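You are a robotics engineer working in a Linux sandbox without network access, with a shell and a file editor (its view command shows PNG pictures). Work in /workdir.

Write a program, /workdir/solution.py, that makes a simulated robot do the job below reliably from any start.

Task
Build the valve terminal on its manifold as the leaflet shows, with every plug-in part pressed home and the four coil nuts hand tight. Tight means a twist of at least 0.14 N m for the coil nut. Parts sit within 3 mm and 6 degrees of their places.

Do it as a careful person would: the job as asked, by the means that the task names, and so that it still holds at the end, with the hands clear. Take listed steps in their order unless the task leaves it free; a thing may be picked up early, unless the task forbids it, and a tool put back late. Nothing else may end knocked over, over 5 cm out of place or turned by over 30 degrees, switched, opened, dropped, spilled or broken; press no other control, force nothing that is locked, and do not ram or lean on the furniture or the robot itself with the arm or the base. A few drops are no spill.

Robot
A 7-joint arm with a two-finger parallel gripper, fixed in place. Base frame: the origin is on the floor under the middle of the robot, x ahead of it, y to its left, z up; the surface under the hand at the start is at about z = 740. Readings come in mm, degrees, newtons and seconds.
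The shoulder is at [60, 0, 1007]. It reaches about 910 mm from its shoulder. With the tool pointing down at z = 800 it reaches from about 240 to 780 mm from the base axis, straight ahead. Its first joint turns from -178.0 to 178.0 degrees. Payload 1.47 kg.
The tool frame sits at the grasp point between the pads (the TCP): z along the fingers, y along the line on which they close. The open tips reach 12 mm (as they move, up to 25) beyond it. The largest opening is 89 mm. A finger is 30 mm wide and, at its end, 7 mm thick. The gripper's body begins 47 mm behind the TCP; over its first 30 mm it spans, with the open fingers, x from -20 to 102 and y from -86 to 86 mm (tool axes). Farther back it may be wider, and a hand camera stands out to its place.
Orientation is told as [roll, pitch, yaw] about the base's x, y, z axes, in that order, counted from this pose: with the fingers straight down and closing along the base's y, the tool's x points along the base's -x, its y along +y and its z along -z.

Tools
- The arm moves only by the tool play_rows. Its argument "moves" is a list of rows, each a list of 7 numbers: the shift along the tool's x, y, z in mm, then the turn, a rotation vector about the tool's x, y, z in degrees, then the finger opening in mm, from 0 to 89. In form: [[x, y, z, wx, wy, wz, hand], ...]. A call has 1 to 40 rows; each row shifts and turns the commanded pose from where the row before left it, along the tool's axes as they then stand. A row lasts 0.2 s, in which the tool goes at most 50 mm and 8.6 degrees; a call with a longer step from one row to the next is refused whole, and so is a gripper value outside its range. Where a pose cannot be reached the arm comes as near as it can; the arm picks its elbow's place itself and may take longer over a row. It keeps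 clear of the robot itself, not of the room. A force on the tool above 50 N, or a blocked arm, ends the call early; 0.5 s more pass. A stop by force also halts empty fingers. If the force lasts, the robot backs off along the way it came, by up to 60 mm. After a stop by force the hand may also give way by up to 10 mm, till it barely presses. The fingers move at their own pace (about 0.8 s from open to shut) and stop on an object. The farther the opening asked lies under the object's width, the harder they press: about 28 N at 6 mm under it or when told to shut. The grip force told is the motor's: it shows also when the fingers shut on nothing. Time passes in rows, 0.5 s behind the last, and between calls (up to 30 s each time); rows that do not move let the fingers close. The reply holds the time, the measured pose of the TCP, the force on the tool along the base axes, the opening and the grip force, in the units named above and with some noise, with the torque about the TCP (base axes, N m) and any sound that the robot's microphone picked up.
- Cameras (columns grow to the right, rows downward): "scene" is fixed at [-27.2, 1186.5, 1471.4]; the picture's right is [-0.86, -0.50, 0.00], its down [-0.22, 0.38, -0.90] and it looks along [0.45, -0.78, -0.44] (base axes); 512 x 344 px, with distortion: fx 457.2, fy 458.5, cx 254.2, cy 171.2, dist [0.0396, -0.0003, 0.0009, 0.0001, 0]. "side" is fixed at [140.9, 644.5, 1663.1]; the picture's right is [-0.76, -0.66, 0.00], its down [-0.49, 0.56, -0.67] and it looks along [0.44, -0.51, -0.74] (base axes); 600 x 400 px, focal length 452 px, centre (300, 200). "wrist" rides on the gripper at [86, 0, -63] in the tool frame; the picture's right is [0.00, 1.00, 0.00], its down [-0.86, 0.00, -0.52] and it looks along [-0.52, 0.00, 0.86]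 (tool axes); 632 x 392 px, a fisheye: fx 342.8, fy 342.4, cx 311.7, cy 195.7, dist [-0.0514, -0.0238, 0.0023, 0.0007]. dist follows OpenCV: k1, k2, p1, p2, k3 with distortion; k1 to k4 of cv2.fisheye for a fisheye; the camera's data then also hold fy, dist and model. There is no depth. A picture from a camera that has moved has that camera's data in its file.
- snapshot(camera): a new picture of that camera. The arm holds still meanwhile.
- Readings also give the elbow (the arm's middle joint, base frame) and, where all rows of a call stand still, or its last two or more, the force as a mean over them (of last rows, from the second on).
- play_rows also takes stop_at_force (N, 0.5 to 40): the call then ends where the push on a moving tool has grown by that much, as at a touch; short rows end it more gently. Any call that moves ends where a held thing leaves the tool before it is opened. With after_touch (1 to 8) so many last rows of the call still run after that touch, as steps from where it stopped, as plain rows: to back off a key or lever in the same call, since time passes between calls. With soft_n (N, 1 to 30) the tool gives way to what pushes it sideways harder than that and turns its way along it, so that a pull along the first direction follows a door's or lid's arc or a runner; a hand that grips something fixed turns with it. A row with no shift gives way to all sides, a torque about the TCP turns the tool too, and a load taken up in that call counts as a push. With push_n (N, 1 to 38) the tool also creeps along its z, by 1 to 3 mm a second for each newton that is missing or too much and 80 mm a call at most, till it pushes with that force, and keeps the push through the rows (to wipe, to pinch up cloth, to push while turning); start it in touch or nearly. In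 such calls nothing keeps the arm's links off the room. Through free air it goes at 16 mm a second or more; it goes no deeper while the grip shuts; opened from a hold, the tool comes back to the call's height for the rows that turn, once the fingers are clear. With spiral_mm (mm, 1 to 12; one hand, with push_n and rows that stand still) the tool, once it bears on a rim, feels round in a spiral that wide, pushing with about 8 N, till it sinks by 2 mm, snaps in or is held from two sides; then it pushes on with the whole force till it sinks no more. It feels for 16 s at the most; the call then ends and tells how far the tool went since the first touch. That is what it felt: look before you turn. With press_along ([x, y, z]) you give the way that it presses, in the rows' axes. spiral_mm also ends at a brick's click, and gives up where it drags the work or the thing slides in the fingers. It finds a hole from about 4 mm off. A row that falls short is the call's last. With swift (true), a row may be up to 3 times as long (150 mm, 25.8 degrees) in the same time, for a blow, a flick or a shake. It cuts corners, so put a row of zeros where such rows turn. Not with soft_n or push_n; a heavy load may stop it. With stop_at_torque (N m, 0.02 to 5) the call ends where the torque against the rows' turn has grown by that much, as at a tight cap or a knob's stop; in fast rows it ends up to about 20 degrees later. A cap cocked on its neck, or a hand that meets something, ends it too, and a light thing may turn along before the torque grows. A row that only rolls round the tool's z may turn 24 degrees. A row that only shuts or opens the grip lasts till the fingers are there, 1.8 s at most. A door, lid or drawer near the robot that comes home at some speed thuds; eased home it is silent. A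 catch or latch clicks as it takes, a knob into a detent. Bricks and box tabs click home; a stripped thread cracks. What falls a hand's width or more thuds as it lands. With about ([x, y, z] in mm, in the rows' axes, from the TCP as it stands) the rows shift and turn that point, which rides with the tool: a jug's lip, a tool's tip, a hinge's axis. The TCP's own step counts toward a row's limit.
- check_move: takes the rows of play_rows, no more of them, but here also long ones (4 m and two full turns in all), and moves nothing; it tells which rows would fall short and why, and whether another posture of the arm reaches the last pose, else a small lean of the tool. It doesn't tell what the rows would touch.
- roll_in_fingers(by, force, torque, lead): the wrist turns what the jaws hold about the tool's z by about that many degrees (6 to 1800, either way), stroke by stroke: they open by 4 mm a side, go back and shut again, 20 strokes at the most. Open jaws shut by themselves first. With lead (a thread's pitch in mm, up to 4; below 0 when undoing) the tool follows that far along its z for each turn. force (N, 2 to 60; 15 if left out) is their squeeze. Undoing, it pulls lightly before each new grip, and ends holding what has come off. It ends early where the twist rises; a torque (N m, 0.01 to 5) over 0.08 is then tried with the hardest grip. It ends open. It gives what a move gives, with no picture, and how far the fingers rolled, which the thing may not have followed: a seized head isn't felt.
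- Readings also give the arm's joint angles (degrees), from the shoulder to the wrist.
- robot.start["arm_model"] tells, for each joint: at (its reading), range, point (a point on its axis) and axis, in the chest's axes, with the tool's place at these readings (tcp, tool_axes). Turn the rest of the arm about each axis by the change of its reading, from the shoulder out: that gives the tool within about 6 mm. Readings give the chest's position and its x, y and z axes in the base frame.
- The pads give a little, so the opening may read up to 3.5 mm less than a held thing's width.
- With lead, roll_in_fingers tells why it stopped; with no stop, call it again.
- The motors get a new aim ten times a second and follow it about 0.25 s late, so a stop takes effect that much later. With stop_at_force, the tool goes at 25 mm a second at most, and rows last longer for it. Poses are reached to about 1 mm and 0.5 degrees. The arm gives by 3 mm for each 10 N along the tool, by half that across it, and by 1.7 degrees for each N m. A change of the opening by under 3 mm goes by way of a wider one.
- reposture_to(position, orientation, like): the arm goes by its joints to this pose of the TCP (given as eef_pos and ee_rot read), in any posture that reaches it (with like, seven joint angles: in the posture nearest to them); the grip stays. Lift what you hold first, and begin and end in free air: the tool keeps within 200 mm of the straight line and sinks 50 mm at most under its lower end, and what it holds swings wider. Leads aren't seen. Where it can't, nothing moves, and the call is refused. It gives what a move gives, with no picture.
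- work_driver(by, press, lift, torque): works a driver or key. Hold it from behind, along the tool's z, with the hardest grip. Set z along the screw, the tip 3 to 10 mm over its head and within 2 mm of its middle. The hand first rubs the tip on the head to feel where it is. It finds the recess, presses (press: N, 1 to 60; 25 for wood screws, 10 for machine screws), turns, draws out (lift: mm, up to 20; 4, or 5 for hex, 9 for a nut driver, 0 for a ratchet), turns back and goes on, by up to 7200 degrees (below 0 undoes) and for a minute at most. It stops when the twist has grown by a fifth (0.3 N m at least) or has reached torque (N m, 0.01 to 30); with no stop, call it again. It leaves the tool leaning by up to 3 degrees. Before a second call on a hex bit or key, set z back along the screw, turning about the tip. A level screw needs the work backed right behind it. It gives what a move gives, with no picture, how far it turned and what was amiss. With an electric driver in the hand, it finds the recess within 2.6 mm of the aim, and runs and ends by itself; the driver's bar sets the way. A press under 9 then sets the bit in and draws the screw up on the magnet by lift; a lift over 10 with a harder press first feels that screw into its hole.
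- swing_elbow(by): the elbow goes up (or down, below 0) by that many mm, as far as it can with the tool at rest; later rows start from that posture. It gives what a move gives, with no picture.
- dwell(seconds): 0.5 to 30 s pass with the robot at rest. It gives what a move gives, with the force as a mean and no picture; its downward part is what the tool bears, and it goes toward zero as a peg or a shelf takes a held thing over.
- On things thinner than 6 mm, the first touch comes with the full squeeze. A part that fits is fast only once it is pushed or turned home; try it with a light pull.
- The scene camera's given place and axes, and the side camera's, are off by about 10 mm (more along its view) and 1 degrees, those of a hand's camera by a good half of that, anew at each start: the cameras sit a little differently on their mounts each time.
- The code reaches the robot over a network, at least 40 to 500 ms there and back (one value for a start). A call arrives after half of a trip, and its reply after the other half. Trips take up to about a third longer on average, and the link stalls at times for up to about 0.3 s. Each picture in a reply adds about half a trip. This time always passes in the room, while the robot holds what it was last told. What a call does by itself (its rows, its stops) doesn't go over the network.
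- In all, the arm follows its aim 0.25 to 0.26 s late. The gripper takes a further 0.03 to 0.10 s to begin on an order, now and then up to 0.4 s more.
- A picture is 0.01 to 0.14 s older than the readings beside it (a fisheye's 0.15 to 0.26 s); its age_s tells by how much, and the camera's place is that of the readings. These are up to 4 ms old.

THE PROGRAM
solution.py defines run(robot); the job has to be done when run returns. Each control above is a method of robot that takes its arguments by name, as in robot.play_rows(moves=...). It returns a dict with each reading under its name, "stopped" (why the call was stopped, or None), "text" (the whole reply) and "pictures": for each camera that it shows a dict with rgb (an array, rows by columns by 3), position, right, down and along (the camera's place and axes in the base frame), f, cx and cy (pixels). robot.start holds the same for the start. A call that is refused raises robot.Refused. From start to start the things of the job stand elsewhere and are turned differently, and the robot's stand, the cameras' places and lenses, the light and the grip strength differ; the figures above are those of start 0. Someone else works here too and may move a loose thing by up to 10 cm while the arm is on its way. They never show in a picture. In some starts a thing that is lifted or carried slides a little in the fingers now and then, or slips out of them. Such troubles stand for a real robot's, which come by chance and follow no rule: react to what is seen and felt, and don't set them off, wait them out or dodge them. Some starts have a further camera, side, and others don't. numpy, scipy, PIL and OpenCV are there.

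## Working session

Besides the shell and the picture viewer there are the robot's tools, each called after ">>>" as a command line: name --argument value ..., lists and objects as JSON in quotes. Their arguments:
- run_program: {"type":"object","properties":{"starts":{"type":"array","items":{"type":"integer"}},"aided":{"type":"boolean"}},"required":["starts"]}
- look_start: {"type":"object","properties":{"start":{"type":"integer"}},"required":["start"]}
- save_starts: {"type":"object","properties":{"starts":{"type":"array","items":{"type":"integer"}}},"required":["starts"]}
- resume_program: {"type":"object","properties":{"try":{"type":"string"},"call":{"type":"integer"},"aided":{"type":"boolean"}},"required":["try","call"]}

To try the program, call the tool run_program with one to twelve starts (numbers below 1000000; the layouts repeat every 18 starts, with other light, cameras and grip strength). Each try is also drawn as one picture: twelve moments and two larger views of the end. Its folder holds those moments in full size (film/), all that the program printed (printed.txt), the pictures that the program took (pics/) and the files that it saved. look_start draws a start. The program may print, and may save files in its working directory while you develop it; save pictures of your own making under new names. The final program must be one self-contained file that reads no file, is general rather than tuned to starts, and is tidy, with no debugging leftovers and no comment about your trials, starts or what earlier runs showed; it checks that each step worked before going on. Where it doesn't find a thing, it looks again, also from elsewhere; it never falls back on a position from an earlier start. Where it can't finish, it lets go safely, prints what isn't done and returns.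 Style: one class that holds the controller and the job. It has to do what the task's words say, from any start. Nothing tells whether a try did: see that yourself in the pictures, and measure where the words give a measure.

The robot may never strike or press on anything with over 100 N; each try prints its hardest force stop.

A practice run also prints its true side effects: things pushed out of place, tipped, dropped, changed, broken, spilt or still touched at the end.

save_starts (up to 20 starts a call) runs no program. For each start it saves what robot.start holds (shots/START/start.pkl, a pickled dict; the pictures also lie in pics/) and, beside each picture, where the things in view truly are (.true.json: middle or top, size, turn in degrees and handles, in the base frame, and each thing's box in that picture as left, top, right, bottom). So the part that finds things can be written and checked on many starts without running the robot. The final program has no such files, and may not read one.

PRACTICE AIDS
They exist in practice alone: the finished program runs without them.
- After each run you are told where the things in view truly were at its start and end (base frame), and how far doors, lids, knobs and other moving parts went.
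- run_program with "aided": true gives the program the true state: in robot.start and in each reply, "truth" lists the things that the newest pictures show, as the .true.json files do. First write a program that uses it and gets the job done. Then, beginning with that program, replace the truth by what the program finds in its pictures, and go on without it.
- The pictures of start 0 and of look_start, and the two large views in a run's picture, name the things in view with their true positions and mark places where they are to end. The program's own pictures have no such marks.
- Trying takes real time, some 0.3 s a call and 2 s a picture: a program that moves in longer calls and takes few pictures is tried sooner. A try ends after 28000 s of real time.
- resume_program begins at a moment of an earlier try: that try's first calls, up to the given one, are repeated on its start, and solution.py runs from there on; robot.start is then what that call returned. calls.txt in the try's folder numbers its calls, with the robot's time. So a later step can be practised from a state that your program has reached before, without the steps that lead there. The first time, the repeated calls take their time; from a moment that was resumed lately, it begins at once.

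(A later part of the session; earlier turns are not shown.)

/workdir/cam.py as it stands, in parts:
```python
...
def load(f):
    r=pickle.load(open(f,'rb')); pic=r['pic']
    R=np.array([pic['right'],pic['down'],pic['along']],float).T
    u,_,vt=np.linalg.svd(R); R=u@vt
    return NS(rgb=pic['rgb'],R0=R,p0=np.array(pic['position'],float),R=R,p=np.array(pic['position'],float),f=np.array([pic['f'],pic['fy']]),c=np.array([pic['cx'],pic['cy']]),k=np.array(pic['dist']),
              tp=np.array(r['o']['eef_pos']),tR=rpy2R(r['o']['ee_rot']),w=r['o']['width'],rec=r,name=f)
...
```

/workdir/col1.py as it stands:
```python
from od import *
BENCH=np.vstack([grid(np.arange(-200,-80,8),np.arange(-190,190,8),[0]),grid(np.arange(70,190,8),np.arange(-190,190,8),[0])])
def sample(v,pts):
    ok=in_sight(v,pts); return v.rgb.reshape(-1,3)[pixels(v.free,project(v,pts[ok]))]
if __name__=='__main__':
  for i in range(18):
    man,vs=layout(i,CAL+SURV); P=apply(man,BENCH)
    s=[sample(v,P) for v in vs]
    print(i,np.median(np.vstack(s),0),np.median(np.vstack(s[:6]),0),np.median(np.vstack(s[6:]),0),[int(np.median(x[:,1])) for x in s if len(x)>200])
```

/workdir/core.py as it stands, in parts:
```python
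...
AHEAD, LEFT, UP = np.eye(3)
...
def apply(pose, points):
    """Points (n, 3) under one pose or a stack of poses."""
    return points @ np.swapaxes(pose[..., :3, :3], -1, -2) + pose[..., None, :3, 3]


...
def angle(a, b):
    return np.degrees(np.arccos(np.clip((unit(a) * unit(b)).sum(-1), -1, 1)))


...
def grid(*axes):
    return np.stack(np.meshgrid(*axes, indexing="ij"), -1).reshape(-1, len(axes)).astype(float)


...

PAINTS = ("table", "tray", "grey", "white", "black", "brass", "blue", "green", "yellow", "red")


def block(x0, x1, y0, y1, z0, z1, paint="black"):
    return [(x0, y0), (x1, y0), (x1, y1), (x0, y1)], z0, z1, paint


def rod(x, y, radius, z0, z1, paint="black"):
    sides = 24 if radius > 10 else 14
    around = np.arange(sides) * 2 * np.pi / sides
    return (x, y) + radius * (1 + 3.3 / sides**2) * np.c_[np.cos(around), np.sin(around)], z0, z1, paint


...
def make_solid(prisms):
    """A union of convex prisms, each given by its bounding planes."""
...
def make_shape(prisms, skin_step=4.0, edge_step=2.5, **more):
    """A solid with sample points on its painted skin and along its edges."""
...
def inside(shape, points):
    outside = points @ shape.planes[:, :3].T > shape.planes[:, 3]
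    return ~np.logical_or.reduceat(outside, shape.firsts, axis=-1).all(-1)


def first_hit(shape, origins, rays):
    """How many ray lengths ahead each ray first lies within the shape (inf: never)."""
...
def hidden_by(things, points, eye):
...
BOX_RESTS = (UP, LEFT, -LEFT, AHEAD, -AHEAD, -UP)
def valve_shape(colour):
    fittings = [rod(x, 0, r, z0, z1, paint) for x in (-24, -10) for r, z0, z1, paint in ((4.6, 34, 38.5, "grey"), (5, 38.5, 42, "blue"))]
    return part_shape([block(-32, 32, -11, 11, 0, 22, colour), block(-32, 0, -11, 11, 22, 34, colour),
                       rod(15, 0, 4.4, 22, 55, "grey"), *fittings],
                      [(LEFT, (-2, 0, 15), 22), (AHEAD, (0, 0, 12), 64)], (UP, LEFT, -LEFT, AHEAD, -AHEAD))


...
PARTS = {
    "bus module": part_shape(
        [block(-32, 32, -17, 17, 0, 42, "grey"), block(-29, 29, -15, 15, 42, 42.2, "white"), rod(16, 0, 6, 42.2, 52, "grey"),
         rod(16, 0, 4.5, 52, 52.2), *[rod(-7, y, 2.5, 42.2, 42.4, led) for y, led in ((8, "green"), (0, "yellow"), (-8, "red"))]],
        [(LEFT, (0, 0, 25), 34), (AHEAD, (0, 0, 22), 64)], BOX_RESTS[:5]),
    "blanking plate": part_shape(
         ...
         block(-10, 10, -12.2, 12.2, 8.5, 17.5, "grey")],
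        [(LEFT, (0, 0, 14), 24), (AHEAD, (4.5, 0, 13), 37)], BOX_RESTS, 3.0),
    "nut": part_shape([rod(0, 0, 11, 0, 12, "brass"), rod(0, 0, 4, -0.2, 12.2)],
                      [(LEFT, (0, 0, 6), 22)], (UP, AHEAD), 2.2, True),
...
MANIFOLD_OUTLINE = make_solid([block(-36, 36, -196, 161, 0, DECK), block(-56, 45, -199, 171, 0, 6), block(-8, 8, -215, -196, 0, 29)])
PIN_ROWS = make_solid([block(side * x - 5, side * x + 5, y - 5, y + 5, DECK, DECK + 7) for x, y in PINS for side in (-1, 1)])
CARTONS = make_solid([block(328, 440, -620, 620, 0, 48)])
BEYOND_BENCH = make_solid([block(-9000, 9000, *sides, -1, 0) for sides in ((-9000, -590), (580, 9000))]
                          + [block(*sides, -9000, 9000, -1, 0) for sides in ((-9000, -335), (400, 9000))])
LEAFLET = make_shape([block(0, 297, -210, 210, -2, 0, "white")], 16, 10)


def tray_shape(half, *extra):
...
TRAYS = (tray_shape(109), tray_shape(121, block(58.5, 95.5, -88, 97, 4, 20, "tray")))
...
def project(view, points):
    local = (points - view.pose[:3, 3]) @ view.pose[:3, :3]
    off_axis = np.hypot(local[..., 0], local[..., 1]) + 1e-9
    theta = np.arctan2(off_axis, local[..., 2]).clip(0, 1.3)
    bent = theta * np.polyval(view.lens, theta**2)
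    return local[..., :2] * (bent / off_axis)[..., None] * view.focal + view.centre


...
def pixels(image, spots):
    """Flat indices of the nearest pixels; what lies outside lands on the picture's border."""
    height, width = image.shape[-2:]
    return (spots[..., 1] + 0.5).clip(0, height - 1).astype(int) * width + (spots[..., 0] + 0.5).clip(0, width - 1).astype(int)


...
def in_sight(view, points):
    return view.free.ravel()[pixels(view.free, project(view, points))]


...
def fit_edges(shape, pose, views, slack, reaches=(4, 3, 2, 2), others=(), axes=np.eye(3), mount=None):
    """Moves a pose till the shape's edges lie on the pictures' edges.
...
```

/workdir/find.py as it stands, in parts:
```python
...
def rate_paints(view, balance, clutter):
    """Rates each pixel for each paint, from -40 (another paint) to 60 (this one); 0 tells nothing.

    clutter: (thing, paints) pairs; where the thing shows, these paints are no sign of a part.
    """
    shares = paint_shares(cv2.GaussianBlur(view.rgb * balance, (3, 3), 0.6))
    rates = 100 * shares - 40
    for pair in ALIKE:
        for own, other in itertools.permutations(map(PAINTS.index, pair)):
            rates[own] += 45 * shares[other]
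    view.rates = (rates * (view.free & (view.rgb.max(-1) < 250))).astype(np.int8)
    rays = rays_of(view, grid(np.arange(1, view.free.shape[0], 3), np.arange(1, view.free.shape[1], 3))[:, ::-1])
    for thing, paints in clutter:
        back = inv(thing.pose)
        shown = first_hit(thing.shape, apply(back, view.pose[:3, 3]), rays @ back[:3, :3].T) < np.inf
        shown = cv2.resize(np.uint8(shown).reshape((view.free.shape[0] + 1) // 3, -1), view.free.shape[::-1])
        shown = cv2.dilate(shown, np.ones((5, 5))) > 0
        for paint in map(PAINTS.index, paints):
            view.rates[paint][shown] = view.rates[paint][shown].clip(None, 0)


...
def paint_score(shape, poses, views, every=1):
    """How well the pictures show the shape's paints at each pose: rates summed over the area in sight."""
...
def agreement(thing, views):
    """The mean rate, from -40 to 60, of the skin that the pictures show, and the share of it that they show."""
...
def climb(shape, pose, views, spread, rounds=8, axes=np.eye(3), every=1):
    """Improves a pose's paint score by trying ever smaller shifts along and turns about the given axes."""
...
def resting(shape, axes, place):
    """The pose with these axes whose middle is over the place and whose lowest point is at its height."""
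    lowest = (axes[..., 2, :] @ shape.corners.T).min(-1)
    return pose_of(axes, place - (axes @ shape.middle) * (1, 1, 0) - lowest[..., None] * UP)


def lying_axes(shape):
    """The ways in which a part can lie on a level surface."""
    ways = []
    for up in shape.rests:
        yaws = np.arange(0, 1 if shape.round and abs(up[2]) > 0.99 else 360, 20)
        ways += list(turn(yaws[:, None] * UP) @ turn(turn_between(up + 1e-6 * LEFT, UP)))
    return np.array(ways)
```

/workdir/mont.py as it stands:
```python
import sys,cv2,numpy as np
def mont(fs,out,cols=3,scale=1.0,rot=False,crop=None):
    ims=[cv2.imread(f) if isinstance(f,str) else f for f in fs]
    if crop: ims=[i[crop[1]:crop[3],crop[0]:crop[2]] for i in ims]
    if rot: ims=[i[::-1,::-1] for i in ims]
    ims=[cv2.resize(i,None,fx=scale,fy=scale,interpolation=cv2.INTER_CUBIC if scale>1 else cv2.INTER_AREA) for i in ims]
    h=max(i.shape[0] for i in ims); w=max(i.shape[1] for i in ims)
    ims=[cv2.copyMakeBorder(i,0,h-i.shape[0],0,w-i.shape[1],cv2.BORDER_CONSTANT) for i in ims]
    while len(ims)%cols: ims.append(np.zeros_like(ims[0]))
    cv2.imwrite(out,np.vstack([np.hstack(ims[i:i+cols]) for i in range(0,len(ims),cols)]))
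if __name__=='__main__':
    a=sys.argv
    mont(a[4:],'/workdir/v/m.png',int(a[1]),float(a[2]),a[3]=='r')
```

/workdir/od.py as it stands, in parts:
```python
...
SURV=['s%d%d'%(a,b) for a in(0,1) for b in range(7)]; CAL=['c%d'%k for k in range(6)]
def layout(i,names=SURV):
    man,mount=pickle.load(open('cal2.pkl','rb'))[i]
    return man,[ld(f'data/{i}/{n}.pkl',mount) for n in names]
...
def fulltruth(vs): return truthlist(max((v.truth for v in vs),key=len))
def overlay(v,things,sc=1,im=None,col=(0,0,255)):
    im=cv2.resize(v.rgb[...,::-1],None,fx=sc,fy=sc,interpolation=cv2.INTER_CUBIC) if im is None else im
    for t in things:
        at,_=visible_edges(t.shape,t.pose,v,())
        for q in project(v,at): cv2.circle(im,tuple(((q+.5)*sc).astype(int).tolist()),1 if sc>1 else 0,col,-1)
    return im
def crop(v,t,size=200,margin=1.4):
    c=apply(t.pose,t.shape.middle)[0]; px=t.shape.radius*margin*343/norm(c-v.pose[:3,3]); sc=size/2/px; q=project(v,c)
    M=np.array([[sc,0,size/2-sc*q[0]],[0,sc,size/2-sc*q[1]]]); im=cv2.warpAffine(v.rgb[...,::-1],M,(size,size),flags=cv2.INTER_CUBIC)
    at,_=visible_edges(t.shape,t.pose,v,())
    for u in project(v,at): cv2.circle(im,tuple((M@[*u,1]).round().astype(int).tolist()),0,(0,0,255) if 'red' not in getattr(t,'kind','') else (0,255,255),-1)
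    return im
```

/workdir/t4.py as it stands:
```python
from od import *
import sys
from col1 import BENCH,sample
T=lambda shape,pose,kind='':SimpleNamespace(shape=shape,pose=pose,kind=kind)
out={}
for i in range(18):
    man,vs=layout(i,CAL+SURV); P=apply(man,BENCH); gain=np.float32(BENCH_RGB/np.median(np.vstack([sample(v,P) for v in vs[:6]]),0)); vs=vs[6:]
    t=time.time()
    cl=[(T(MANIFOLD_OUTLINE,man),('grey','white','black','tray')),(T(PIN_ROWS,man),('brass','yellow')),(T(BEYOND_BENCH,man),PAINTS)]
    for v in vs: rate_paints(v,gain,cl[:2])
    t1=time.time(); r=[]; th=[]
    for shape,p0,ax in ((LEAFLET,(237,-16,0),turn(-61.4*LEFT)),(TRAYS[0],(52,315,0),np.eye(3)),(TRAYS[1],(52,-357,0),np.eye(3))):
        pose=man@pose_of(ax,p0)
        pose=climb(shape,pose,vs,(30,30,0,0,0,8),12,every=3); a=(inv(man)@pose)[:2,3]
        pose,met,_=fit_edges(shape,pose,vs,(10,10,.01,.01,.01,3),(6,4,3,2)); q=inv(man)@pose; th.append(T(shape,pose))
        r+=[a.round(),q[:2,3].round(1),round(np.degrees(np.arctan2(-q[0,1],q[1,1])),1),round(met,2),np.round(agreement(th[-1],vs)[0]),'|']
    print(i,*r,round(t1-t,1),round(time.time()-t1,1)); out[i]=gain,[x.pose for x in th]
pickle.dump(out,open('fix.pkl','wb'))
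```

```bash
cd /workdir; export OMP_NUM_THREADS=1; cat > t5.py <<'E'
from od import *
import sys
from scipy import ndimage
T=lambda shape,pose,kind='':SimpleNamespace(shape=shape,pose=pose,kind=kind)
COUNT={k:1 for k in PARTS}; COUNT.update(coil=4,nut=4,silencer=2)
def scene(i,names=SURV):
    man,vs=layout(i,names); gain,(lf,t0,t1)=pickle.load(open('fix.pkl','rb'))[i]
    cl=[(T(MANIFOLD_OUTLINE,man),('grey','white','black','tray')),(T(PIN_ROWS,man),('brass','yellow')),(T(BEYOND_BENCH,man),PAINTS),(T(CARTONS,man),PAINTS),(T(LEAFLET,lf),PAINTS)]
    for v in vs: rate_paints(v,gain,cl)
    return man,vs,[T(MANIFOLD_OUTLINE,man),T(LEAFLET,lf),T(TRAYS[0],t0),T(TRAYS[1],t1)]
def ground(fix,man,pts):
    top=np.c_[pts[:,:2],np.full(len(pts),man[2,3]+100)]; d=np.full(len(pts),100.)
    for f in fix:
        b=inv(f.pose); d=np.minimum(d,first_hit(f.shape,apply(b,top),-b[None,:3,2]))
    return top-d[:,None]*UP
def facing_views(vs,p,fix,n=6):
    ok=[v for v in vs if in_sight(v,p+grid((-12,12),(-12,12),[0])).all() and not hidden_by(fix[:2],p[None],v.pose[:3,3])[0]]
    return sorted(ok,key=lambda v:norm(v.pose[:3,3]-p))[:n]
def search(man,vs,fix,kinds):
    xs,ys=np.arange(-290,330,4),np.arange(-580,580,4)
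    floor=ground([fix[0]]+fix[2:],man,apply(man,grid(xs,ys,[0])))
    tot=0;cnt=0
    for v in vs:
        for h in (8,18):
            at=pixels(v.free,project(v,floor+h*UP)); w=v.free.ravel()[at]*(norm(floor-v.pose[:3,3],axis=1)<520)
            tot=tot+v.rates.reshape(len(PAINTS),-1)[:,at]*w.astype(np.float32); cnt=cnt+w
    ev=(tot/np.maximum(cnt,3)).reshape(-1,len(xs),len(ys))
    found=[]
    for kind in kinds:
        shape=PARTS[kind]; e=cv2.GaussianBlur(np.float32(ev[np.bincount(shape.paints).argmax()]),(0,0),shape.radius/16).ravel()
        peaks=np.flatnonzero((e==cv2.dilate(e.reshape(len(xs),-1),np.ones((7,7))).ravel())&(e>-12))
        axes=lying_axes(shape); cands=[]
        for k in peaks[np.argsort(-e[peaks])][:COUNT[kind]+8]:
            views=facing_views(vs,floor[k]+14*UP,fix)
            if len(views)<2: continue
            off=grid((-1,0,1),(-1,0,1),[0])*shape.radius/5
            poses=resting(shape,np.repeat(axes,9,0),floor[k]+np.tile(off,(len(axes),1)))
            sc=paint_score(shape,poses,views[:4],5).reshape(-1,9); best=sc.max(1)
            if best.max()<=0: continue
            res=[]
            for a in np.argsort(-best)[:3]:
                p=climb(shape,poses[a*9+sc[a].argmax()],views,(3,3,1,3,3,7),6,every=3); res.append((paint_score(shape,p[None],views)[0],p))
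            s,p=max(res,key=lambda r:r[0]); t=T(shape,p,kind); t.score=s; t.views=views; t.ag=agreement(t,views); t.e=e[k]; found.append(t)
    found.sort(key=lambda t:-t.score); out=[];rej=[]
    for t in found:
        c=apply(t.pose,t.shape.middle+(t.shape.skin[::5]-t.shape.middle)*.7)
        if any(inside(u.shape,apply(inv(u.pose),c)).mean()>0.1 for u in out): continue
        (out if sum(u.kind==t.kind for u in out)<COUNT[t.kind] else rej).append(t)
    return out,rej
if __name__=='__main__':
  R={}
  for i in map(int,sys.argv[1:]):
    man,vs,fix=scene(i); t0=time.time(); out,rej=search(man,vs,fix,PARTS); tr=fulltruth(vs)
    print('==',i,len(out),round(time.time()-t0,1),'rej',[(t.kind,round(t.score),round(t.ag[0])) for t in rej if t.ag[0]>8],'minag',[(t.kind,round(t.ag[0])) for t in out if t.ag[0]<25])
    for t in out:
        c=apply(t.pose,t.shape.middle)[0]; cs=[u for u in tr if u.kind==t.kind]; tilt=angle(t.pose[:3,2],UP)
        if not cs: print('  ',t.kind,apply(inv(man),c)[0].round(),round(tilt),round(t.score),np.round(t.ag),len(t.views)); continue
        u=min(cs,key=lambda u:norm(u.centre-c)); dy=0 if t.shape.round else (np.degrees(np.arctan2(t.pose[1,0],t.pose[0,0]))-u.yaw+180)%360-180
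        if norm((c-u.centre)[:2])>3 or abs(dy)>8 or abs(tilt-u.tilt)>12: print('  ',t.kind,apply(inv(man),c)[0].round(),(c-u.centre).round(1),round(dy),round(tilt),u.tilt,round(t.score),np.round(t.ag),len(t.views))
E
python3 t5.py 0 1 2 3 4 5 6 7 8 > a.txt & python3 t5.py 9 10 11 12 13 14 15 16 17 > b.txt; wait; cat a.txt b.txt
```

```text
== 0 17 2.4 rej [] minag [('silencer', 18)]
   coil [ 252. -335.   13.] [ 0.7 -0.1 -0.7] -2 176 0 567 [46.  1.] 3
   coil [ 250. -424.   12.] [ 2.3  0.1 -1.6] -2 178 0 546 [44.  1.] 5
   coil [  97. -149.   12.] [-0.5  1.1 -1.1] 1 177 0 494 [45.  1.] 5
   gauge [ 186. -250.   14.] 59 477 [44.  1.] 3
   nut [ 167. -117.    8.] [-1.1  1.1  2.2] 0 89 0 185 [45.  1.] 3
   nut [99. 28.  9.] [-0.3  0.5  2.4] 0 93 0 169 [45.  1.] 5
   nut [  43. -311.   12.] [-0.1  0.6  1.7] 0 89 0 155 [43.  1.] 6
   nut [-135.  -79.    9.] [0.9 0.2 3.3] 0 96 0 139 [41.  1.] 4
   silencer [ 250. -220.   24.] [300.6 -85.4  -6.5] 0 3 0 79 [18.  1.] 3
== 1 17 3.4 rej [('silencer', 95, 24)] minag []
   coil [ 144. -169.   13.] [-0.3 -0.3  0.6] 0 177 0 524 [46.  1.] 4
   coil [ 104. -122.   13.] [ 0.8 -0.4  0.6] 0 179 0 499 [47.  1.] 4
   coil [138.   4.  13.] [-0.6  0.1  0. ] -1 177 0 495 [44.  1.] 5
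   red valve [166. 139.  27.] [ 7.1  2.8 -0.4] 1 7 0 489 [26.  1.] 3
   coil [ -40. -441.   16.] [ 0.2 -1.4 -0.1] 2 179 0 475 [47.  1.] 4
   gauge [ 267. -310.   20.] 2 460 [32.  1.] 3
   nut [-101. -231.    9.] [ 0.6 -0.5  3.9] 0 87 0 172 [45.  1.] 4
   nut [-116. -307.   10.] [ 0.7 -0.2  4.5] 0 95 0 166 [45.  1.] 5
== 2 17 2.7 rej [('silencer', 79, 18), ('silencer', 69, 11)] minag [('yellow valve', 22)]
   blue valve [-166.  143.   28.] [-6.4 -4.3  0.1] -3 1 0 621 [31.  1.] 5
   coil [ 252. -346.   12.] [ 2.7 -0.5 -1.2] -5 178 0 559 [45.  1.] 4
   coil [-201. -182.   13.] [-1.7 -0.9 -0.1] 0 178 0 530 [43.  1.] 5
   coil [-126. -229.   13.] [-0.7 -0.5 -0.1] 1 177 0 493 [44.  1.] 5
   gauge [  85. -284.   19.] 58 449 [31.  1.] 6
   coil [ -22. -317.   16.] [-0.7 -1.  -0.7] 4 176 0 380 [41.  1.] 5
   nut [137.  -7.   9.] [-1.  -0.3  2.9] 0 87 0 166 [45.  1.] 5
   nut [  78. -195.    8.] [-0.5  0.8  2.3] 0 94 0 160 [46.  1.] 5
   nut [-113. -432.    8.] [-0.7  0.1  2.5] 0 91 0 148 [42.  1.] 3
== 3 16 2.1 rej [('silencer', 79, 24), ('silencer', 45, 14)] minag [('silencer', 21)]
   yellow valve [221. 414.  28.] [2.9 1.3 0.2] 1 6 0 860 [33.  1.] 5
   coil [  71. -551.   12.] [ 0.7 -0.4 -0.6] 2 178 0 581 [49.  1.] 3
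   coil [-117. -424.   12.] [ 0.3 -0.9 -0.9] 0 178 0 511 [48.  1.] 3
   coil [ 140. -190.   12.] [-0.   0.5 -0.9] 1 180 0 456 [41.  1.] 5
   silencer [-162. -356.    9.] [-106.2  -55.1  -19. ] 0 86 0 234 [36.  1.] 3
   nut [ 186. -287.    9.] [-2.2  1.5  3.5] 0 92 0 180 [45.  1.] 3
   nut [ 207. -441.    9.] [-1.3  0.3  3. ] 0 91 0 176 [41.  1.] 5
   nut [-155.  -22.    8.] [ 1.2 -0.6  2.2] 0 90 0 175 [44.  1.] 6
== 4 16 3.2 rej [('silencer', 117, 24), ('silencer', 115, 40)] minag []
   yellow valve [ 14. 524.  27.] [-0.2  3.1 -0.4] 0 6 0 625 [31.  1.] 3
   coil [152. -63.  13.] [ 1.1 -0.1  0.2] 2 179 0 492 [43.  1.] 4
   coil [ -11. -278.   16.] [-0.8  0.7 -0.7] 2 175 0 445 [41.  1.] 5
   coil [-70. -72.  12.] [-2.4  1.2 -4. ] 7 7 19 432 [47.  1.] 6
   silencer [-201. -280.    9.] [-41.3 -66.9 -15.1] 0 84 0 219 [33.  1.] 3
   nut [  95. -163.    9.] [-0.6  0.3  3.3] 0 90 0 185 [46.  1.] 5
   nut [ -84. -527.    9.] [-0.   3.5  3.4] 0 87 0 181 [41.  1.] 4
   nut [  42. -416.   13.] [-2.6  3.7  3.1] 0 90 0 160 [42.  1.] 5
   nut [ -55. -128.   10.] [-1.1 -1.4 -1.3] 0 92 0 114 [35.  1.] 6
== 5 17 2.4 rej [('silencer', 71, 18)] minag [('nut', 25)]
   yellow valve [252. 292.  28.] [3.8 1.1 0.9] 2 5 0 773 [30.  1.] 3
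   coil [ 284. -270.   13.] [0.2 0.2 0.7] 3 176 0 605 [50.  1.] 3
   coil [-186. -318.   13.] [-0.5  0.3  0.2] 1 176 0 553 [48.  1.] 5
   gauge [ 180. -186.   21.] 3 460 [33.  1.] 4
   coil [ -25. -415.   17.] [0.2 0.6 0.4] 2 173 0 451 [47.  1.] 4
   nut [  21. -503.   10.] [-0.8  1.8  4.4] 0 89 0 177 [47.  1.] 4
   nut [-125. -387.   10.] [ 0.7 -0.2  4.7] 0 96 0 160 [46.  1.] 3
   nut [ 91. -44.   9.] [-0.6  0.4  3.1] 0 87 0 157 [47.  1.] 5
   nut [ -23. -212.   11.] [-0.6 -0.9  1. ] 0 93 24 82 [25.  1.] 5
== 6 16 2.1 rej [('silencer', 32, 9)] minag [('yellow valve', 22)]
   yellow valve [241. 375.  29.] [2.3 2.1 1.1] 2 5 0 504 [22.  1.] 5
   coil [  83. -333.   16.] [ 0.1  0.9 -0.7] -1 175 0 461 [42.  1.] 6
   coil [-124. -212.   13.] [0.5 0.3 0.7] 3 179 0 426 [39.  1.] 5
   silencer [ -40. -511.    9.] [-172.8 -261.6  -19. ] 0 82 0 210 [32.  1.] 3
   nut [ 159. -158.    9.] [-0.6  0.3  3.6] 0 93 0 180 [46.  1.] 4
   nut [-215. -359.   10.] [ 0.2 -0.8  4. ] 0 94 0 177 [45.  1.] 3
   nut [-161. -407.    9.] [0.3 0.  3.4] 0 97 0 172 [49.  1.] 2
   silencer [ 250. -208.   10.] [116.9  40.9 -18.1] 0 89 0 139 [26.  1.] 3
   nut [ -26. -250.   13.] [0.1 0.6 3.3] 0 92 0 99 [42.  1.] 5
== 7 17 3.1 rej [('silencer', 86, 22)] minag []
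   blue valve [100.  56.  27.] [ 2.8  1.3 -0.3] -3 3 0 681 [38.  1.] 5
   coil [ 196. -281.   13.] [ 0.6 -0.9  0.7] 0 177 0 571 [48.  1.] 2
   gauge [  96. -515.   21.] 5 513 [35.  1.] 3
   coil [ 130. -209.   12.] [ 0.9  0.4 -0.3] -1 176 0 509 [47.  1.] 5
   coil [-121. -399.   13.] [-0.5 -1.2  0.6] 2 178 0 501 [49.  1.] 4
   coil [ -35. -312.   16.] [ 0.5 -1.9 -0.2] -1 178 0 460 [46.  1.] 5
   nut [-207. -315.    9.] [ 0.6 -0.8  4.1] 0 93 0 177 [44.  1.] 4
   nut [143. -74.   8.] [ 0.  -0.3  3. ] 0 93 0 177 [47.  1.] 4
   nut [ -41. -448.   15.] [1.  1.1 5.3] 0 89 0 142 [43.  1.] 4
   nut [  34. -321.   13.] [-0.2 -0.2  3.4] 0 87 0 141 [41.  1.] 6
== 8 17 2.3 rej [('silencer', 103, 23), ('silencer', 96, 40)] minag []
   coil [ 138. -132.   13.] [0.6 0.1 0.1] -1 179 0 520 [48.  1.] 5
   green valve [ 78. 518.  27.] [ 3.1  4.9 -0.9] 2 4 0 515 [27.  1.] 4
   coil [ -62. -219.   13.] [-1.2 -3.6 -3.2] 3 173 14 510 [48.  1.] 5
   gauge [ 170. -196.   22.] 5 505 [35.  1.] 4
   coil [-96. -66.  12.] [-1.2  0.2 -0.6] 1 175 0 473 [42.  1.] 5
   yellow valve [177.  -9.  27.] [ 2.4  1.8 -0.8] -1 5 0 471 [25.  1.] 3
   nut [ 157. -494.    9.] [-1.8  1.4  3. ] 0 89 0 178 [44.  1.] 3
   nut [-144. -448.    9.] [1.  0.7 3.3] 0 99 0 175 [44.  1.] 2
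   nut [-147. -122.    9.] [ 1.6 -0.8  3.2] 0 92 0 167 [42.  1.] 6
   nut [  88. -182.    9.] [ 0.5 -0.1  3.1] 0 94 0 154 [45.  1.] 5
   silencer [ 293. -213.    9.] [ -9.5  37.1 -15.2] 0 90 0 147 [30.  1.] 2
== 9 16 2.4 rej [('silencer', 153, 42), ('silencer', 76, 20)] minag []
   green valve [285. 256.  28.] [3.2 0.5 0.6] 0 8 0 989 [44.  1.] 4
   yellow valve [243. 391.  27.] [ 3.1  0.8 -0.3] 1 4 0 839 [34.  1.] 6
   coil [ 254. -490.   12.] [ 0.4 -0.7 -0. ] 1 176 0 579 [48.  1.] 3
   coil [ 111. -103.   12.] [ 0.2 -1.5 -0.3] 1 177 0 476 [48.  1.] 4
   coil [  46. -564.   16.] [-4.7 10.   4. ] -5 95 0 281 [39.  1.] 3
   nut [ 167. -201.    8.] [-0.4  0.   2.4] 0 92 0 181 [47.  1.] 5
   nut [ 224. -350.    9.] [-2.7  0.4  3.7] 0 86 0 174 [43.  1.] 4
   silencer [  -3. -422.   13.] [ 106.5 -333.2  -10.6] 0 86 0 174 [27.  1.] 4
   nut [  51. -443.   13.] [-0.7  1.4  3.7] 0 90 0 156 [42.  1.] 4
== 10 16 2.8 rej [('silencer', 118, 32)] minag [('yellow valve', 19)]
   red valve [179. 259.  28.] [ 2.9  3.2 -0. ] 1 6 0 675 [30.  1.] 5
   coil [ 104. -548.   13.] [-0.2 -0.6  0.4] 2 177 0 572 [49.  1.] 2
   coil [  46. -550.   14.] [-0.7 -1.2  0.8] 1 176 0 569 [51.  1.] 2
   coil [  -5. -441.   17.] [ 0.4 -1.5  0.6] 0 178 0 441 [44.  1.] 4
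   nut [168. -99.   9.] [-1.6  0.7  3.2] 0 90 0 178 [45.  1.] 3
   nut [-162. -110.    9.] [ 2.  -0.1  3. ] 0 93 0 167 [41.  1.] 6
   silencer [ -49. -335.   11.] [-193.2 -191.9  -12.7] 0 80 0 158 [25.  1.] 4
   silencer [ 246. -221.   10.] [102.4 -77.9 -13.9] 0 93 0 154 [29.  1.] 3
   nut [109. -40.  10.] [-0.3 -0.7  4.1] 0 86 0 150 [44.  1.] 4
   nut [ -42. -580.   11.] [-0.4  2.4  5.4] 0 90 0 83 [36.  1.] 2
== 11 17 3.1 rej [('silencer', 48, 18)] minag [('yellow valve', 24), ('red valve', 20), ('silencer', 13)]
   coil [ 230. -306.   13.] [0.6 0.7 0.1] 2 179 0 569 [45.  1.] 5
   coil [   9. -436.   17.] [ 1.6 -0.2  0.8] 1 180 0 544 [45.  1.] 4
   coil [-154. -288.   14.] [1.8 0.2 1.2] 1 177 0 467 [49.  1.] 4
   gauge [ -23. -245.   18.] 70 405 [35.  1.] 5
   red valve [ 74. 388.  31.] [-2.5  4.5 -0.5] 175 6 0 382 [20.  1.] 5
   nut [-104. -507.    8.] [-0.2  2.7  3. ] 0 88 0 175 [41.  1.] 3
   nut [151. -31.   8.] [-1.5  0.2  2.8] 0 92 0 172 [45.  1.] 5
   nut [ 99. -31.   8.] [-0.4  1.2  2.9] 0 89 0 160 [47.  1.] 5
   nut [-103. -191.   10.] [-1.6  0.2  4.2] 0 88 0 86 [28.  1.] 6
   silencer [ 228. -222.   24.] [ 94.3 -75.3   0.2] 0 2 0 48 [13.  1.] 5
== 12 17 2.3 rej [('silencer', 117, 30), ('silencer', 101, 24), ('silencer', 58, 14)] minag []
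   green valve [116. 503.  27.] [ 3.4  1.7 -0.9] -5 5 0 1037 [41.  1.] 3
   blue valve [ 52. 312.  32.] [2.7 1.5 0.2] -3 3 0 680 [34.  1.] 6
   red valve [-63.  -3.  12.] [ 11.9  -6.7 -18.9] -160 93 8 589 [26.  1.] 4
   coil [  99. -156.   13.] [-0.2 -1.   0.7] 2 177 0 502 [45.  1.] 5
   gauge [-119. -179.   21.] 176 499 [35.  1.] 5
   coil [ -21. -260.   16.] [ 1.6 -0.3 -0.1] 12 1 0 397 [41.  1.] 5
   coil [ 59. -95.  12.] [-9.6 -1.3 -0.4] 178 174 0 396 [42.  1.] 4
   silencer [199. 138.   7.] [ 16.  235.7 -16.1] 0 85 0 182 [29.  1.] 2
   nut [ 225. -290.    9.] [-1.5  2.2  3.2] 0 88 0 181 [43.  1.] 3
   nut [ 195. -433.    9.] [-1.8  1.8  3.2] 0 88 0 177 [41.  1.] 5
   nut [ 98. -20.   8.] [0.3 0.7 2.3] 0 88 0 162 [46.  1.] 5
   nut [-145. -424.    9.] [0.7 0.8 3.7] 0 92 0 162 [44.  1.] 2
== 13 17 2.6 rej [('silencer', 90, 22), ('silencer', 77, 15)] minag [('yellow valve', 22)]
   green valve [145. 168.  27.] [ 4.6  1.1 -1.4] -1 8 0 756 [32.  1.] 4
   coil [ -13. -518.   12.] [-0.3 -1.1 -1.6] 1 176 0 558 [49.  1.] 3
   gauge [ 220. -394.   23.] 4 493 [33.  1.] 4
   coil [ -18. -446.   17.] [-0.7 -1.9 -0.7] 2 180 0 479 [46.  1.] 4
   coil [ -31. -381.   17.] [ 1.1  0.2 -0.7] 0 175 0 443 [46.  1.] 4
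   coil [102. -40.  12.] [ 0.9 -0.9 -0.8] 2 177 0 431 [42.  1.] 4
   yellow valve [-81.  90.  28.] [-3.8 -0.7 -2.6] -6 2 7 428 [22.  1.] 5
   silencer [ 236. -392.    8.] [ 252.9 -157.5  -20. ] 0 81 0 241 [37.  1.] 4
   nut [ 216. -293.   10.] [-1.6  1.   3.3] 0 89 0 191 [46.  1.] 2
   nut [-116.  -80.    9.] [ 1.  -0.6  3.3] 0 94 0 178 [45.  1.] 6
   nut [  71. -124.    9.] [-0.1 -0.6  3.3] 0 88 0 168 [49.  1.] 5
   nut [  96. -301.   12.] [-0.1  0.2  1.4] 0 89 0 157 [44.  1.] 5
== 14 17 3.3 rej [('silencer', 87, 21), ('silencer', 77, 20)] minag []
   green valve [-200.  301.   26.] [-3.5  0.1 -1.5] 4 7 0 624 [34.  1.] 3
   red valve [-135.  395.   10.] [ -5.   16.4 -17.9] 1 93 0 595 [26.  1.] 4
   coil [ 189. -363.   12.] [ 0.6 -0.9 -1.1] 3 174 0 563 [45.  1.] 5
   coil [139. -77.  12.] [ 0.7 -0.1 -0.6] 1 176 0 528 [46.  1.] 4
   blanking plate [119. 385.  15.] [0.7 1.2 0.7] 180 95 0 508 [38.  1.] 5
   coil [ -26. -438.   16.] [ 1.1 -1.3 -0.4] 1 179 0 487 [45.  1.] 4
   coil [  24. -320.   17.] [1.3 0.3 0.3] 0 176 0 480 [44.  1.] 5
   gauge [-223. -215.   21.] 1 456 [33.  1.] 5
   nut [ 257. -302.    9.] [-2.3  1.   2.9] 0 87 0 179 [42.  1.] 3
   nut [  65. -419.   13.] [-0.8  0.4  2.7] 0 89 0 168 [44.  1.] 4
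   nut [-194. -395.   10.] [0.8 0.1 4.1] 0 87 0 168 [46.  1.] 3
== 15 15 2.8 rej [('bus module', 323, 17), ('silencer', 119, 20), ('silencer', 19, 8)] minag []
   coil [  37. -510.   13.] [1.  0.5 0.1] -2 176 0 557 [48.  1.] 4
   coil [ 110. -501.   12.] [-0.4 -0.2 -0.6] 3 179 0 506 [46.  1.] 3
   coil [ -97. -324.   12.] [ 0.1 -1.1 -0.4] 2 178 0 486 [46.  1.] 5
   coil [ 185. -370.   13.] [-0.9  0.5  0.5] 1 179 0 486 [43.  1.] 5
   yellow valve [-161.  305.   28.] [0.4 3.1 0.6] 1 6 0 459 [29.  1.] 4
   nut [ 211. -323.    9.] [-1.4  1.3  3.5] 0 89 0 180 [44.  1.] 3
   nut [142. -15.   9.] [-0.8  0.5  3. ] 0 88 0 170 [46.  1.] 5
== 16 17 2.4 rej [('silencer', 77, 20)] minag [('yellow valve', 21), ('silencer', 20)]
   blue valve [-248.  210.   27.] [-5.2  2.4 -0.9] 5 5 0 817 [38.  1.] 3
   coil [  76. -541.   12.] [ 0.5 -0.8 -0.5] 0 178 0 584 [50.  1.] 4
   green valve [  9. 515.  27.] [ 0.6  4.9 -0.5] 2 4 0 511 [26.  1.] 4
   coil [  94. -136.   13.] [-1.2 -0.5  0.2] -1 176 0 471 [45.  1.] 5
   gauge [  85. -357.   19.] 59 458 [31.  1.] 5
   yellow valve [ 96. 141.  28.] [3.6 1.7 0.4] 0 4 0 447 [21.  1.] 5
   nut [-124. -439.    9.] [0.6 0.  3.3] 0 99 0 174 [47.  1.] 3
   nut [-80. -81.   9.] [ 0.1 -0.5  3.6] 0 95 0 156 [46.  1.] 5
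   nut [  16. -415.   14.] [-0.1  0.7  4.2] 0 86 0 149 [43.  1.] 4
   silencer [ 272. -217.    9.] [  90.  -106.2  -14.8] 0 89 0 92 [20.  1.] 3
== 17 17 2.6 rej [('silencer', 60, 10)] minag [('silencer', 22)]
   yellow valve [ 74. 477.  28.] [ 2.3  2.1 -0. ] -2 4 0 730 [33.  1.] 4
   blue valve [ 22. 305.  31.] [ 1.8  2.7 -0.8] 1 5 0 644 [34.  1.] 5
   coil [175. -63.  11.] [ 1.6  1.3 -1.5] -2 176 0 482 [45.  1.] 2
   coil [ -19. -447.   16.] [ 0.8 -2.1 -0.6] -1 179 0 471 [45.  1.] 4
   coil [  77. -299.   16.] [ 0.7 -2.1 -0.4] 0 177 0 462 [45.  1.] 5
   gauge [ 151. -153.   22.] 4 456 [34.  1.] 5
   nut [-166. -209.    9.] [ 0.9 -1.3  3. ] 0 90 0 165 [42.  1.] 6
   nut [121. -64.  10.] [-0.1  0.2  3.9] 0 95 0 163 [44.  1.] 4
   nut [ -18. -339.   14.] [1.5 0.6 4.1] 0 88 0 101 [37.  1.] 5
   silencer [ 257. -227.   10.] [ -3.5  83.8 -14. ] 0 86 0 93 [22.  1.] 3
```

```bash
cd /workdir; export OMP_NUM_THREADS=1
cat > t6.py <<'E'
from t5 import *
COL=np.array([(40,70,110),(120,170,170),(150,150,150),(255,255,255),(0,0,0),(0,140,255),(255,0,0),(0,200,0),(0,255,255),(0,0,255)])
def crops(v,t,size=150):
    a=crop(v,t,size); w=SimpleNamespace(**vars(v)); r=v.rates.astype(float); p=COL[r.argmax(0)]; p[r.max(0)<=0]=(255,0,255); w.rgb=np.uint8(p[...,::-1]); return np.vstack([a,crop(w,t,size)])
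if __name__=='__main__':
  rows=[]
  for a in sys.argv[1:]:
    i,kind=a.split(':'); man,vs,fix=scene(int(i)); t=[u for u in fulltruth(vs) if u.kind.startswith(kind)][0]
    views=facing_views(vs,t.centre,fix); rows.append(np.hstack([crops(v,t) for v in views]+[np.zeros((300,150,3),np.uint8)]*(6-len(views))))
  cv2.imwrite('v/m.png',np.vstack([np.hstack(rows[k:k+2]) for k in range(0,len(rows),2)]))
E
python3 t6.py 2:yellow 1:red 11:red 14:red 13:nut 14:blank
```

```text
(no output)
```

View /workdir/v/m.png

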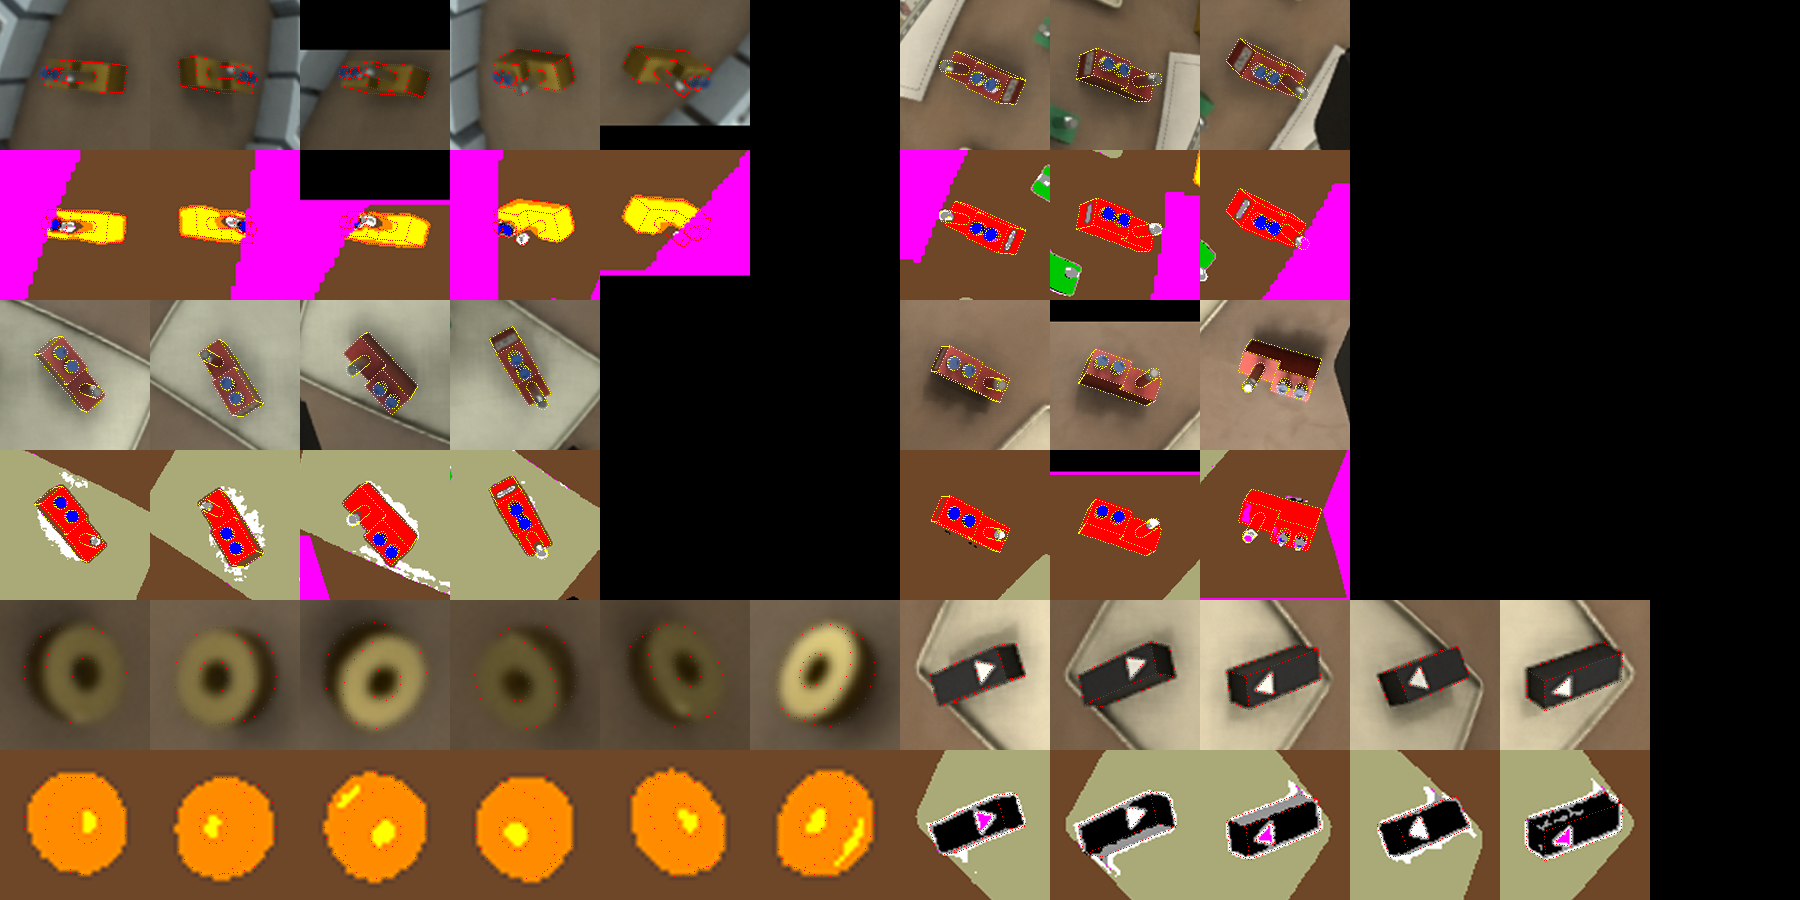

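```bash
cd /workdir; export OMP_NUM_THREADS=1; python3 - <<'E'
s=open('core.py').read()
s=s.replace('''    fittings = [rod(x, 0, r, z0, z1, paint) for x in (-24, -10) for r, z0, z1, paint in ((4.6, 34, 38.5, "grey"), (5, 38.5, 42, "blue"))]
''','''    fittings = [rod(x, 0, r, z0, z1, paint) for x in (-24, -10) for r, z0, z1, paint in ((4.6, 34, 38.5, colour), (5, 38.5, 42, "blue"))]
''').replace('''rod(15, 0, 4.4, 22, 55, "grey"), *fittings]''','''rod(15, 0, 4.4, 22, 55, "shiny"), rod(15, 0, 4.4, 55, 55.1, "grey"), *fittings]''')
s=s.replace('"yellow", "red")\n\n\ndef block','"yellow", "red", "shiny")\n\n\ndef block')
s=s.replace('rod(0, 0, 4, -0.2, 12.2)]','rod(0, 0, 4, -0.2, 12.2, "brass")]')
s=s.replace('(AHEAD, (4.5, 0, 13), 37)], BOX_RESTS, 3.0)','(AHEAD, (4.5, 0, 13), 37)], BOX_RESTS[:5], 3.0)')
s=s.replace('''LEAFLET = make_shape([block(0, 297, -210, 210, -2, 0, "white")], 16, 10)
''','''LEAFLET = make_shape([block(0, 297, -210, 210, -2, 0, "white")], 16, 10)
LEAFLET_OUTLINE = make_solid([block(-4, 305, -218, 218, -8, 3)])
''')
open('core.py','w').write(s)
s=open('find.py').read()
s=s.replace('''    view.rates = (rates * (view.free & (view.rgb.max(-1) < 250))).astype(np.int8)
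''','''    rates[:, view.rgb.max(-1) >= 250] = -40 * (np.array(PAINTS) == "black")[:, None]
    rates[PAINTS.index("shiny")] = 0
    view.rates = (rates * view.free).astype(np.int8)
''')
open('find.py','w').write(s)
s=open('t4.py').read()
s=s.replace("pose,met,_=fit_edges(shape,pose,vs,(10,10,.01,.01,.01,3),(6,4,3,2))","pose,met,_=fit_edges(shape,pose,vs,(10,10,.01,.01,.01,3) if shape is not LEAFLET else (15,15,15,.5,5,4),(9,6,4,3,2))")
s=s.replace("r+=[a.round(),q[:2,3].round(1),","r+=[q[:3,3].round(1),round(angle(q[:3,2],UP),1),").replace("print(i,*r,round(t1-t,1),round(time.time()-t1,1))","print(i,*r[:5])")
open('t4.py','w').write(s)
E
python3 t4.py; python3 t6.py 0:sil 10:sil 16:sil 17:sil >/dev/null; cat > t7.py <<'E'
from t5 import *
ims=[]
for i,n in ((15,'s03'),(15,'s12'),(0,'s02'),(10,'s04'),(6,'s02'),(17,'s04')):
    man,vs,fix=scene(i,[n]); ims.append(overlay(vs[0],[T(LEAFLET,fix[1].pose)]+fix[2:]))
cv2.imwrite('v/m.png',np.vstack([np.hstack(ims[k:k+3]) for k in range(0,len(ims),3)]))
E
python3 t7.py
```

```text
0 [233.8 -16.4   5.6] 59.8 -0.2 0.99 44.0
1 [224.1 -25.3   5.3] 60.2 2.8 0.98 49.0
2 [233.6 -11.5   2.4] 58.2 -2.8 0.7 46.0
3 [241.5 -16.6   5.6] 60.7 1.7 0.96 47.0
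4 [229.4 -10.4   5.5] 60.2 4.7 0.98 50.0
5 [232.2 -10.8   0.2] 53.8 -1.0 0.71 45.0
6 [230.7   5.8   1.3] 55.8 -4.4 0.75 46.0
7 [208.2  -9.4   5.8] 60.3 3.7 0.96 49.0
8 [237.6   0.6   5.7] 53.2 -4.1 0.67 47.0
9 [236.5 -18.4  -0.3] 56.3 5.1 0.64 48.0
10 [223.1  -7.5   4.8] 57.2 -2.0 0.76 46.0
11 [205.5 -14.1   2.8] 65.4 1.6 0.61 46.0
12 [230.3 -15.8   5.7] 60.0 1.6 0.98 48.0
13 [218.  -15.2   5.9] 59.7 2.8 0.9 49.0
14 [221.6   3.4   4.1] 60.7 0.3 0.73 49.0
15 [212.7 -15.8   0.4] 57.5 6.1 0.62 48.0
16 [243.8  -5.   -0.6] 53.7 1.0 0.71 46.0
17 [232.6 -13.    4.2] 56.7 -1.8 0.71 50.0Traceback (most recent call last):
  File "/workdir/t6.py", line 9, in <module>
    views=facing_views(vs,t.centre,fix); rows.append(np.hstack([crops(v,t) for v in views]+[np.zeros((300,150,3),np.uint8)]*(6-len(views))))
                                                                ~~~~~^^^^^
  File "/workdir/t6.py", line 4, in crops
    a=crop(v,t,size); w=SimpleNamespace(**vars(v)); r=v.rates.astype(float); p=COL[r.argmax(0)]; p[r.max(0)<=0]=(255,0,255); w.rgb=np.uint8(p[...,::-1]); return np.vstack([a,crop(w,t,size)])
                                                                               ~~~^^^^^^^^^^^^^
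IndexError: index 10 is out of bounds for axis 0 with size 10
```

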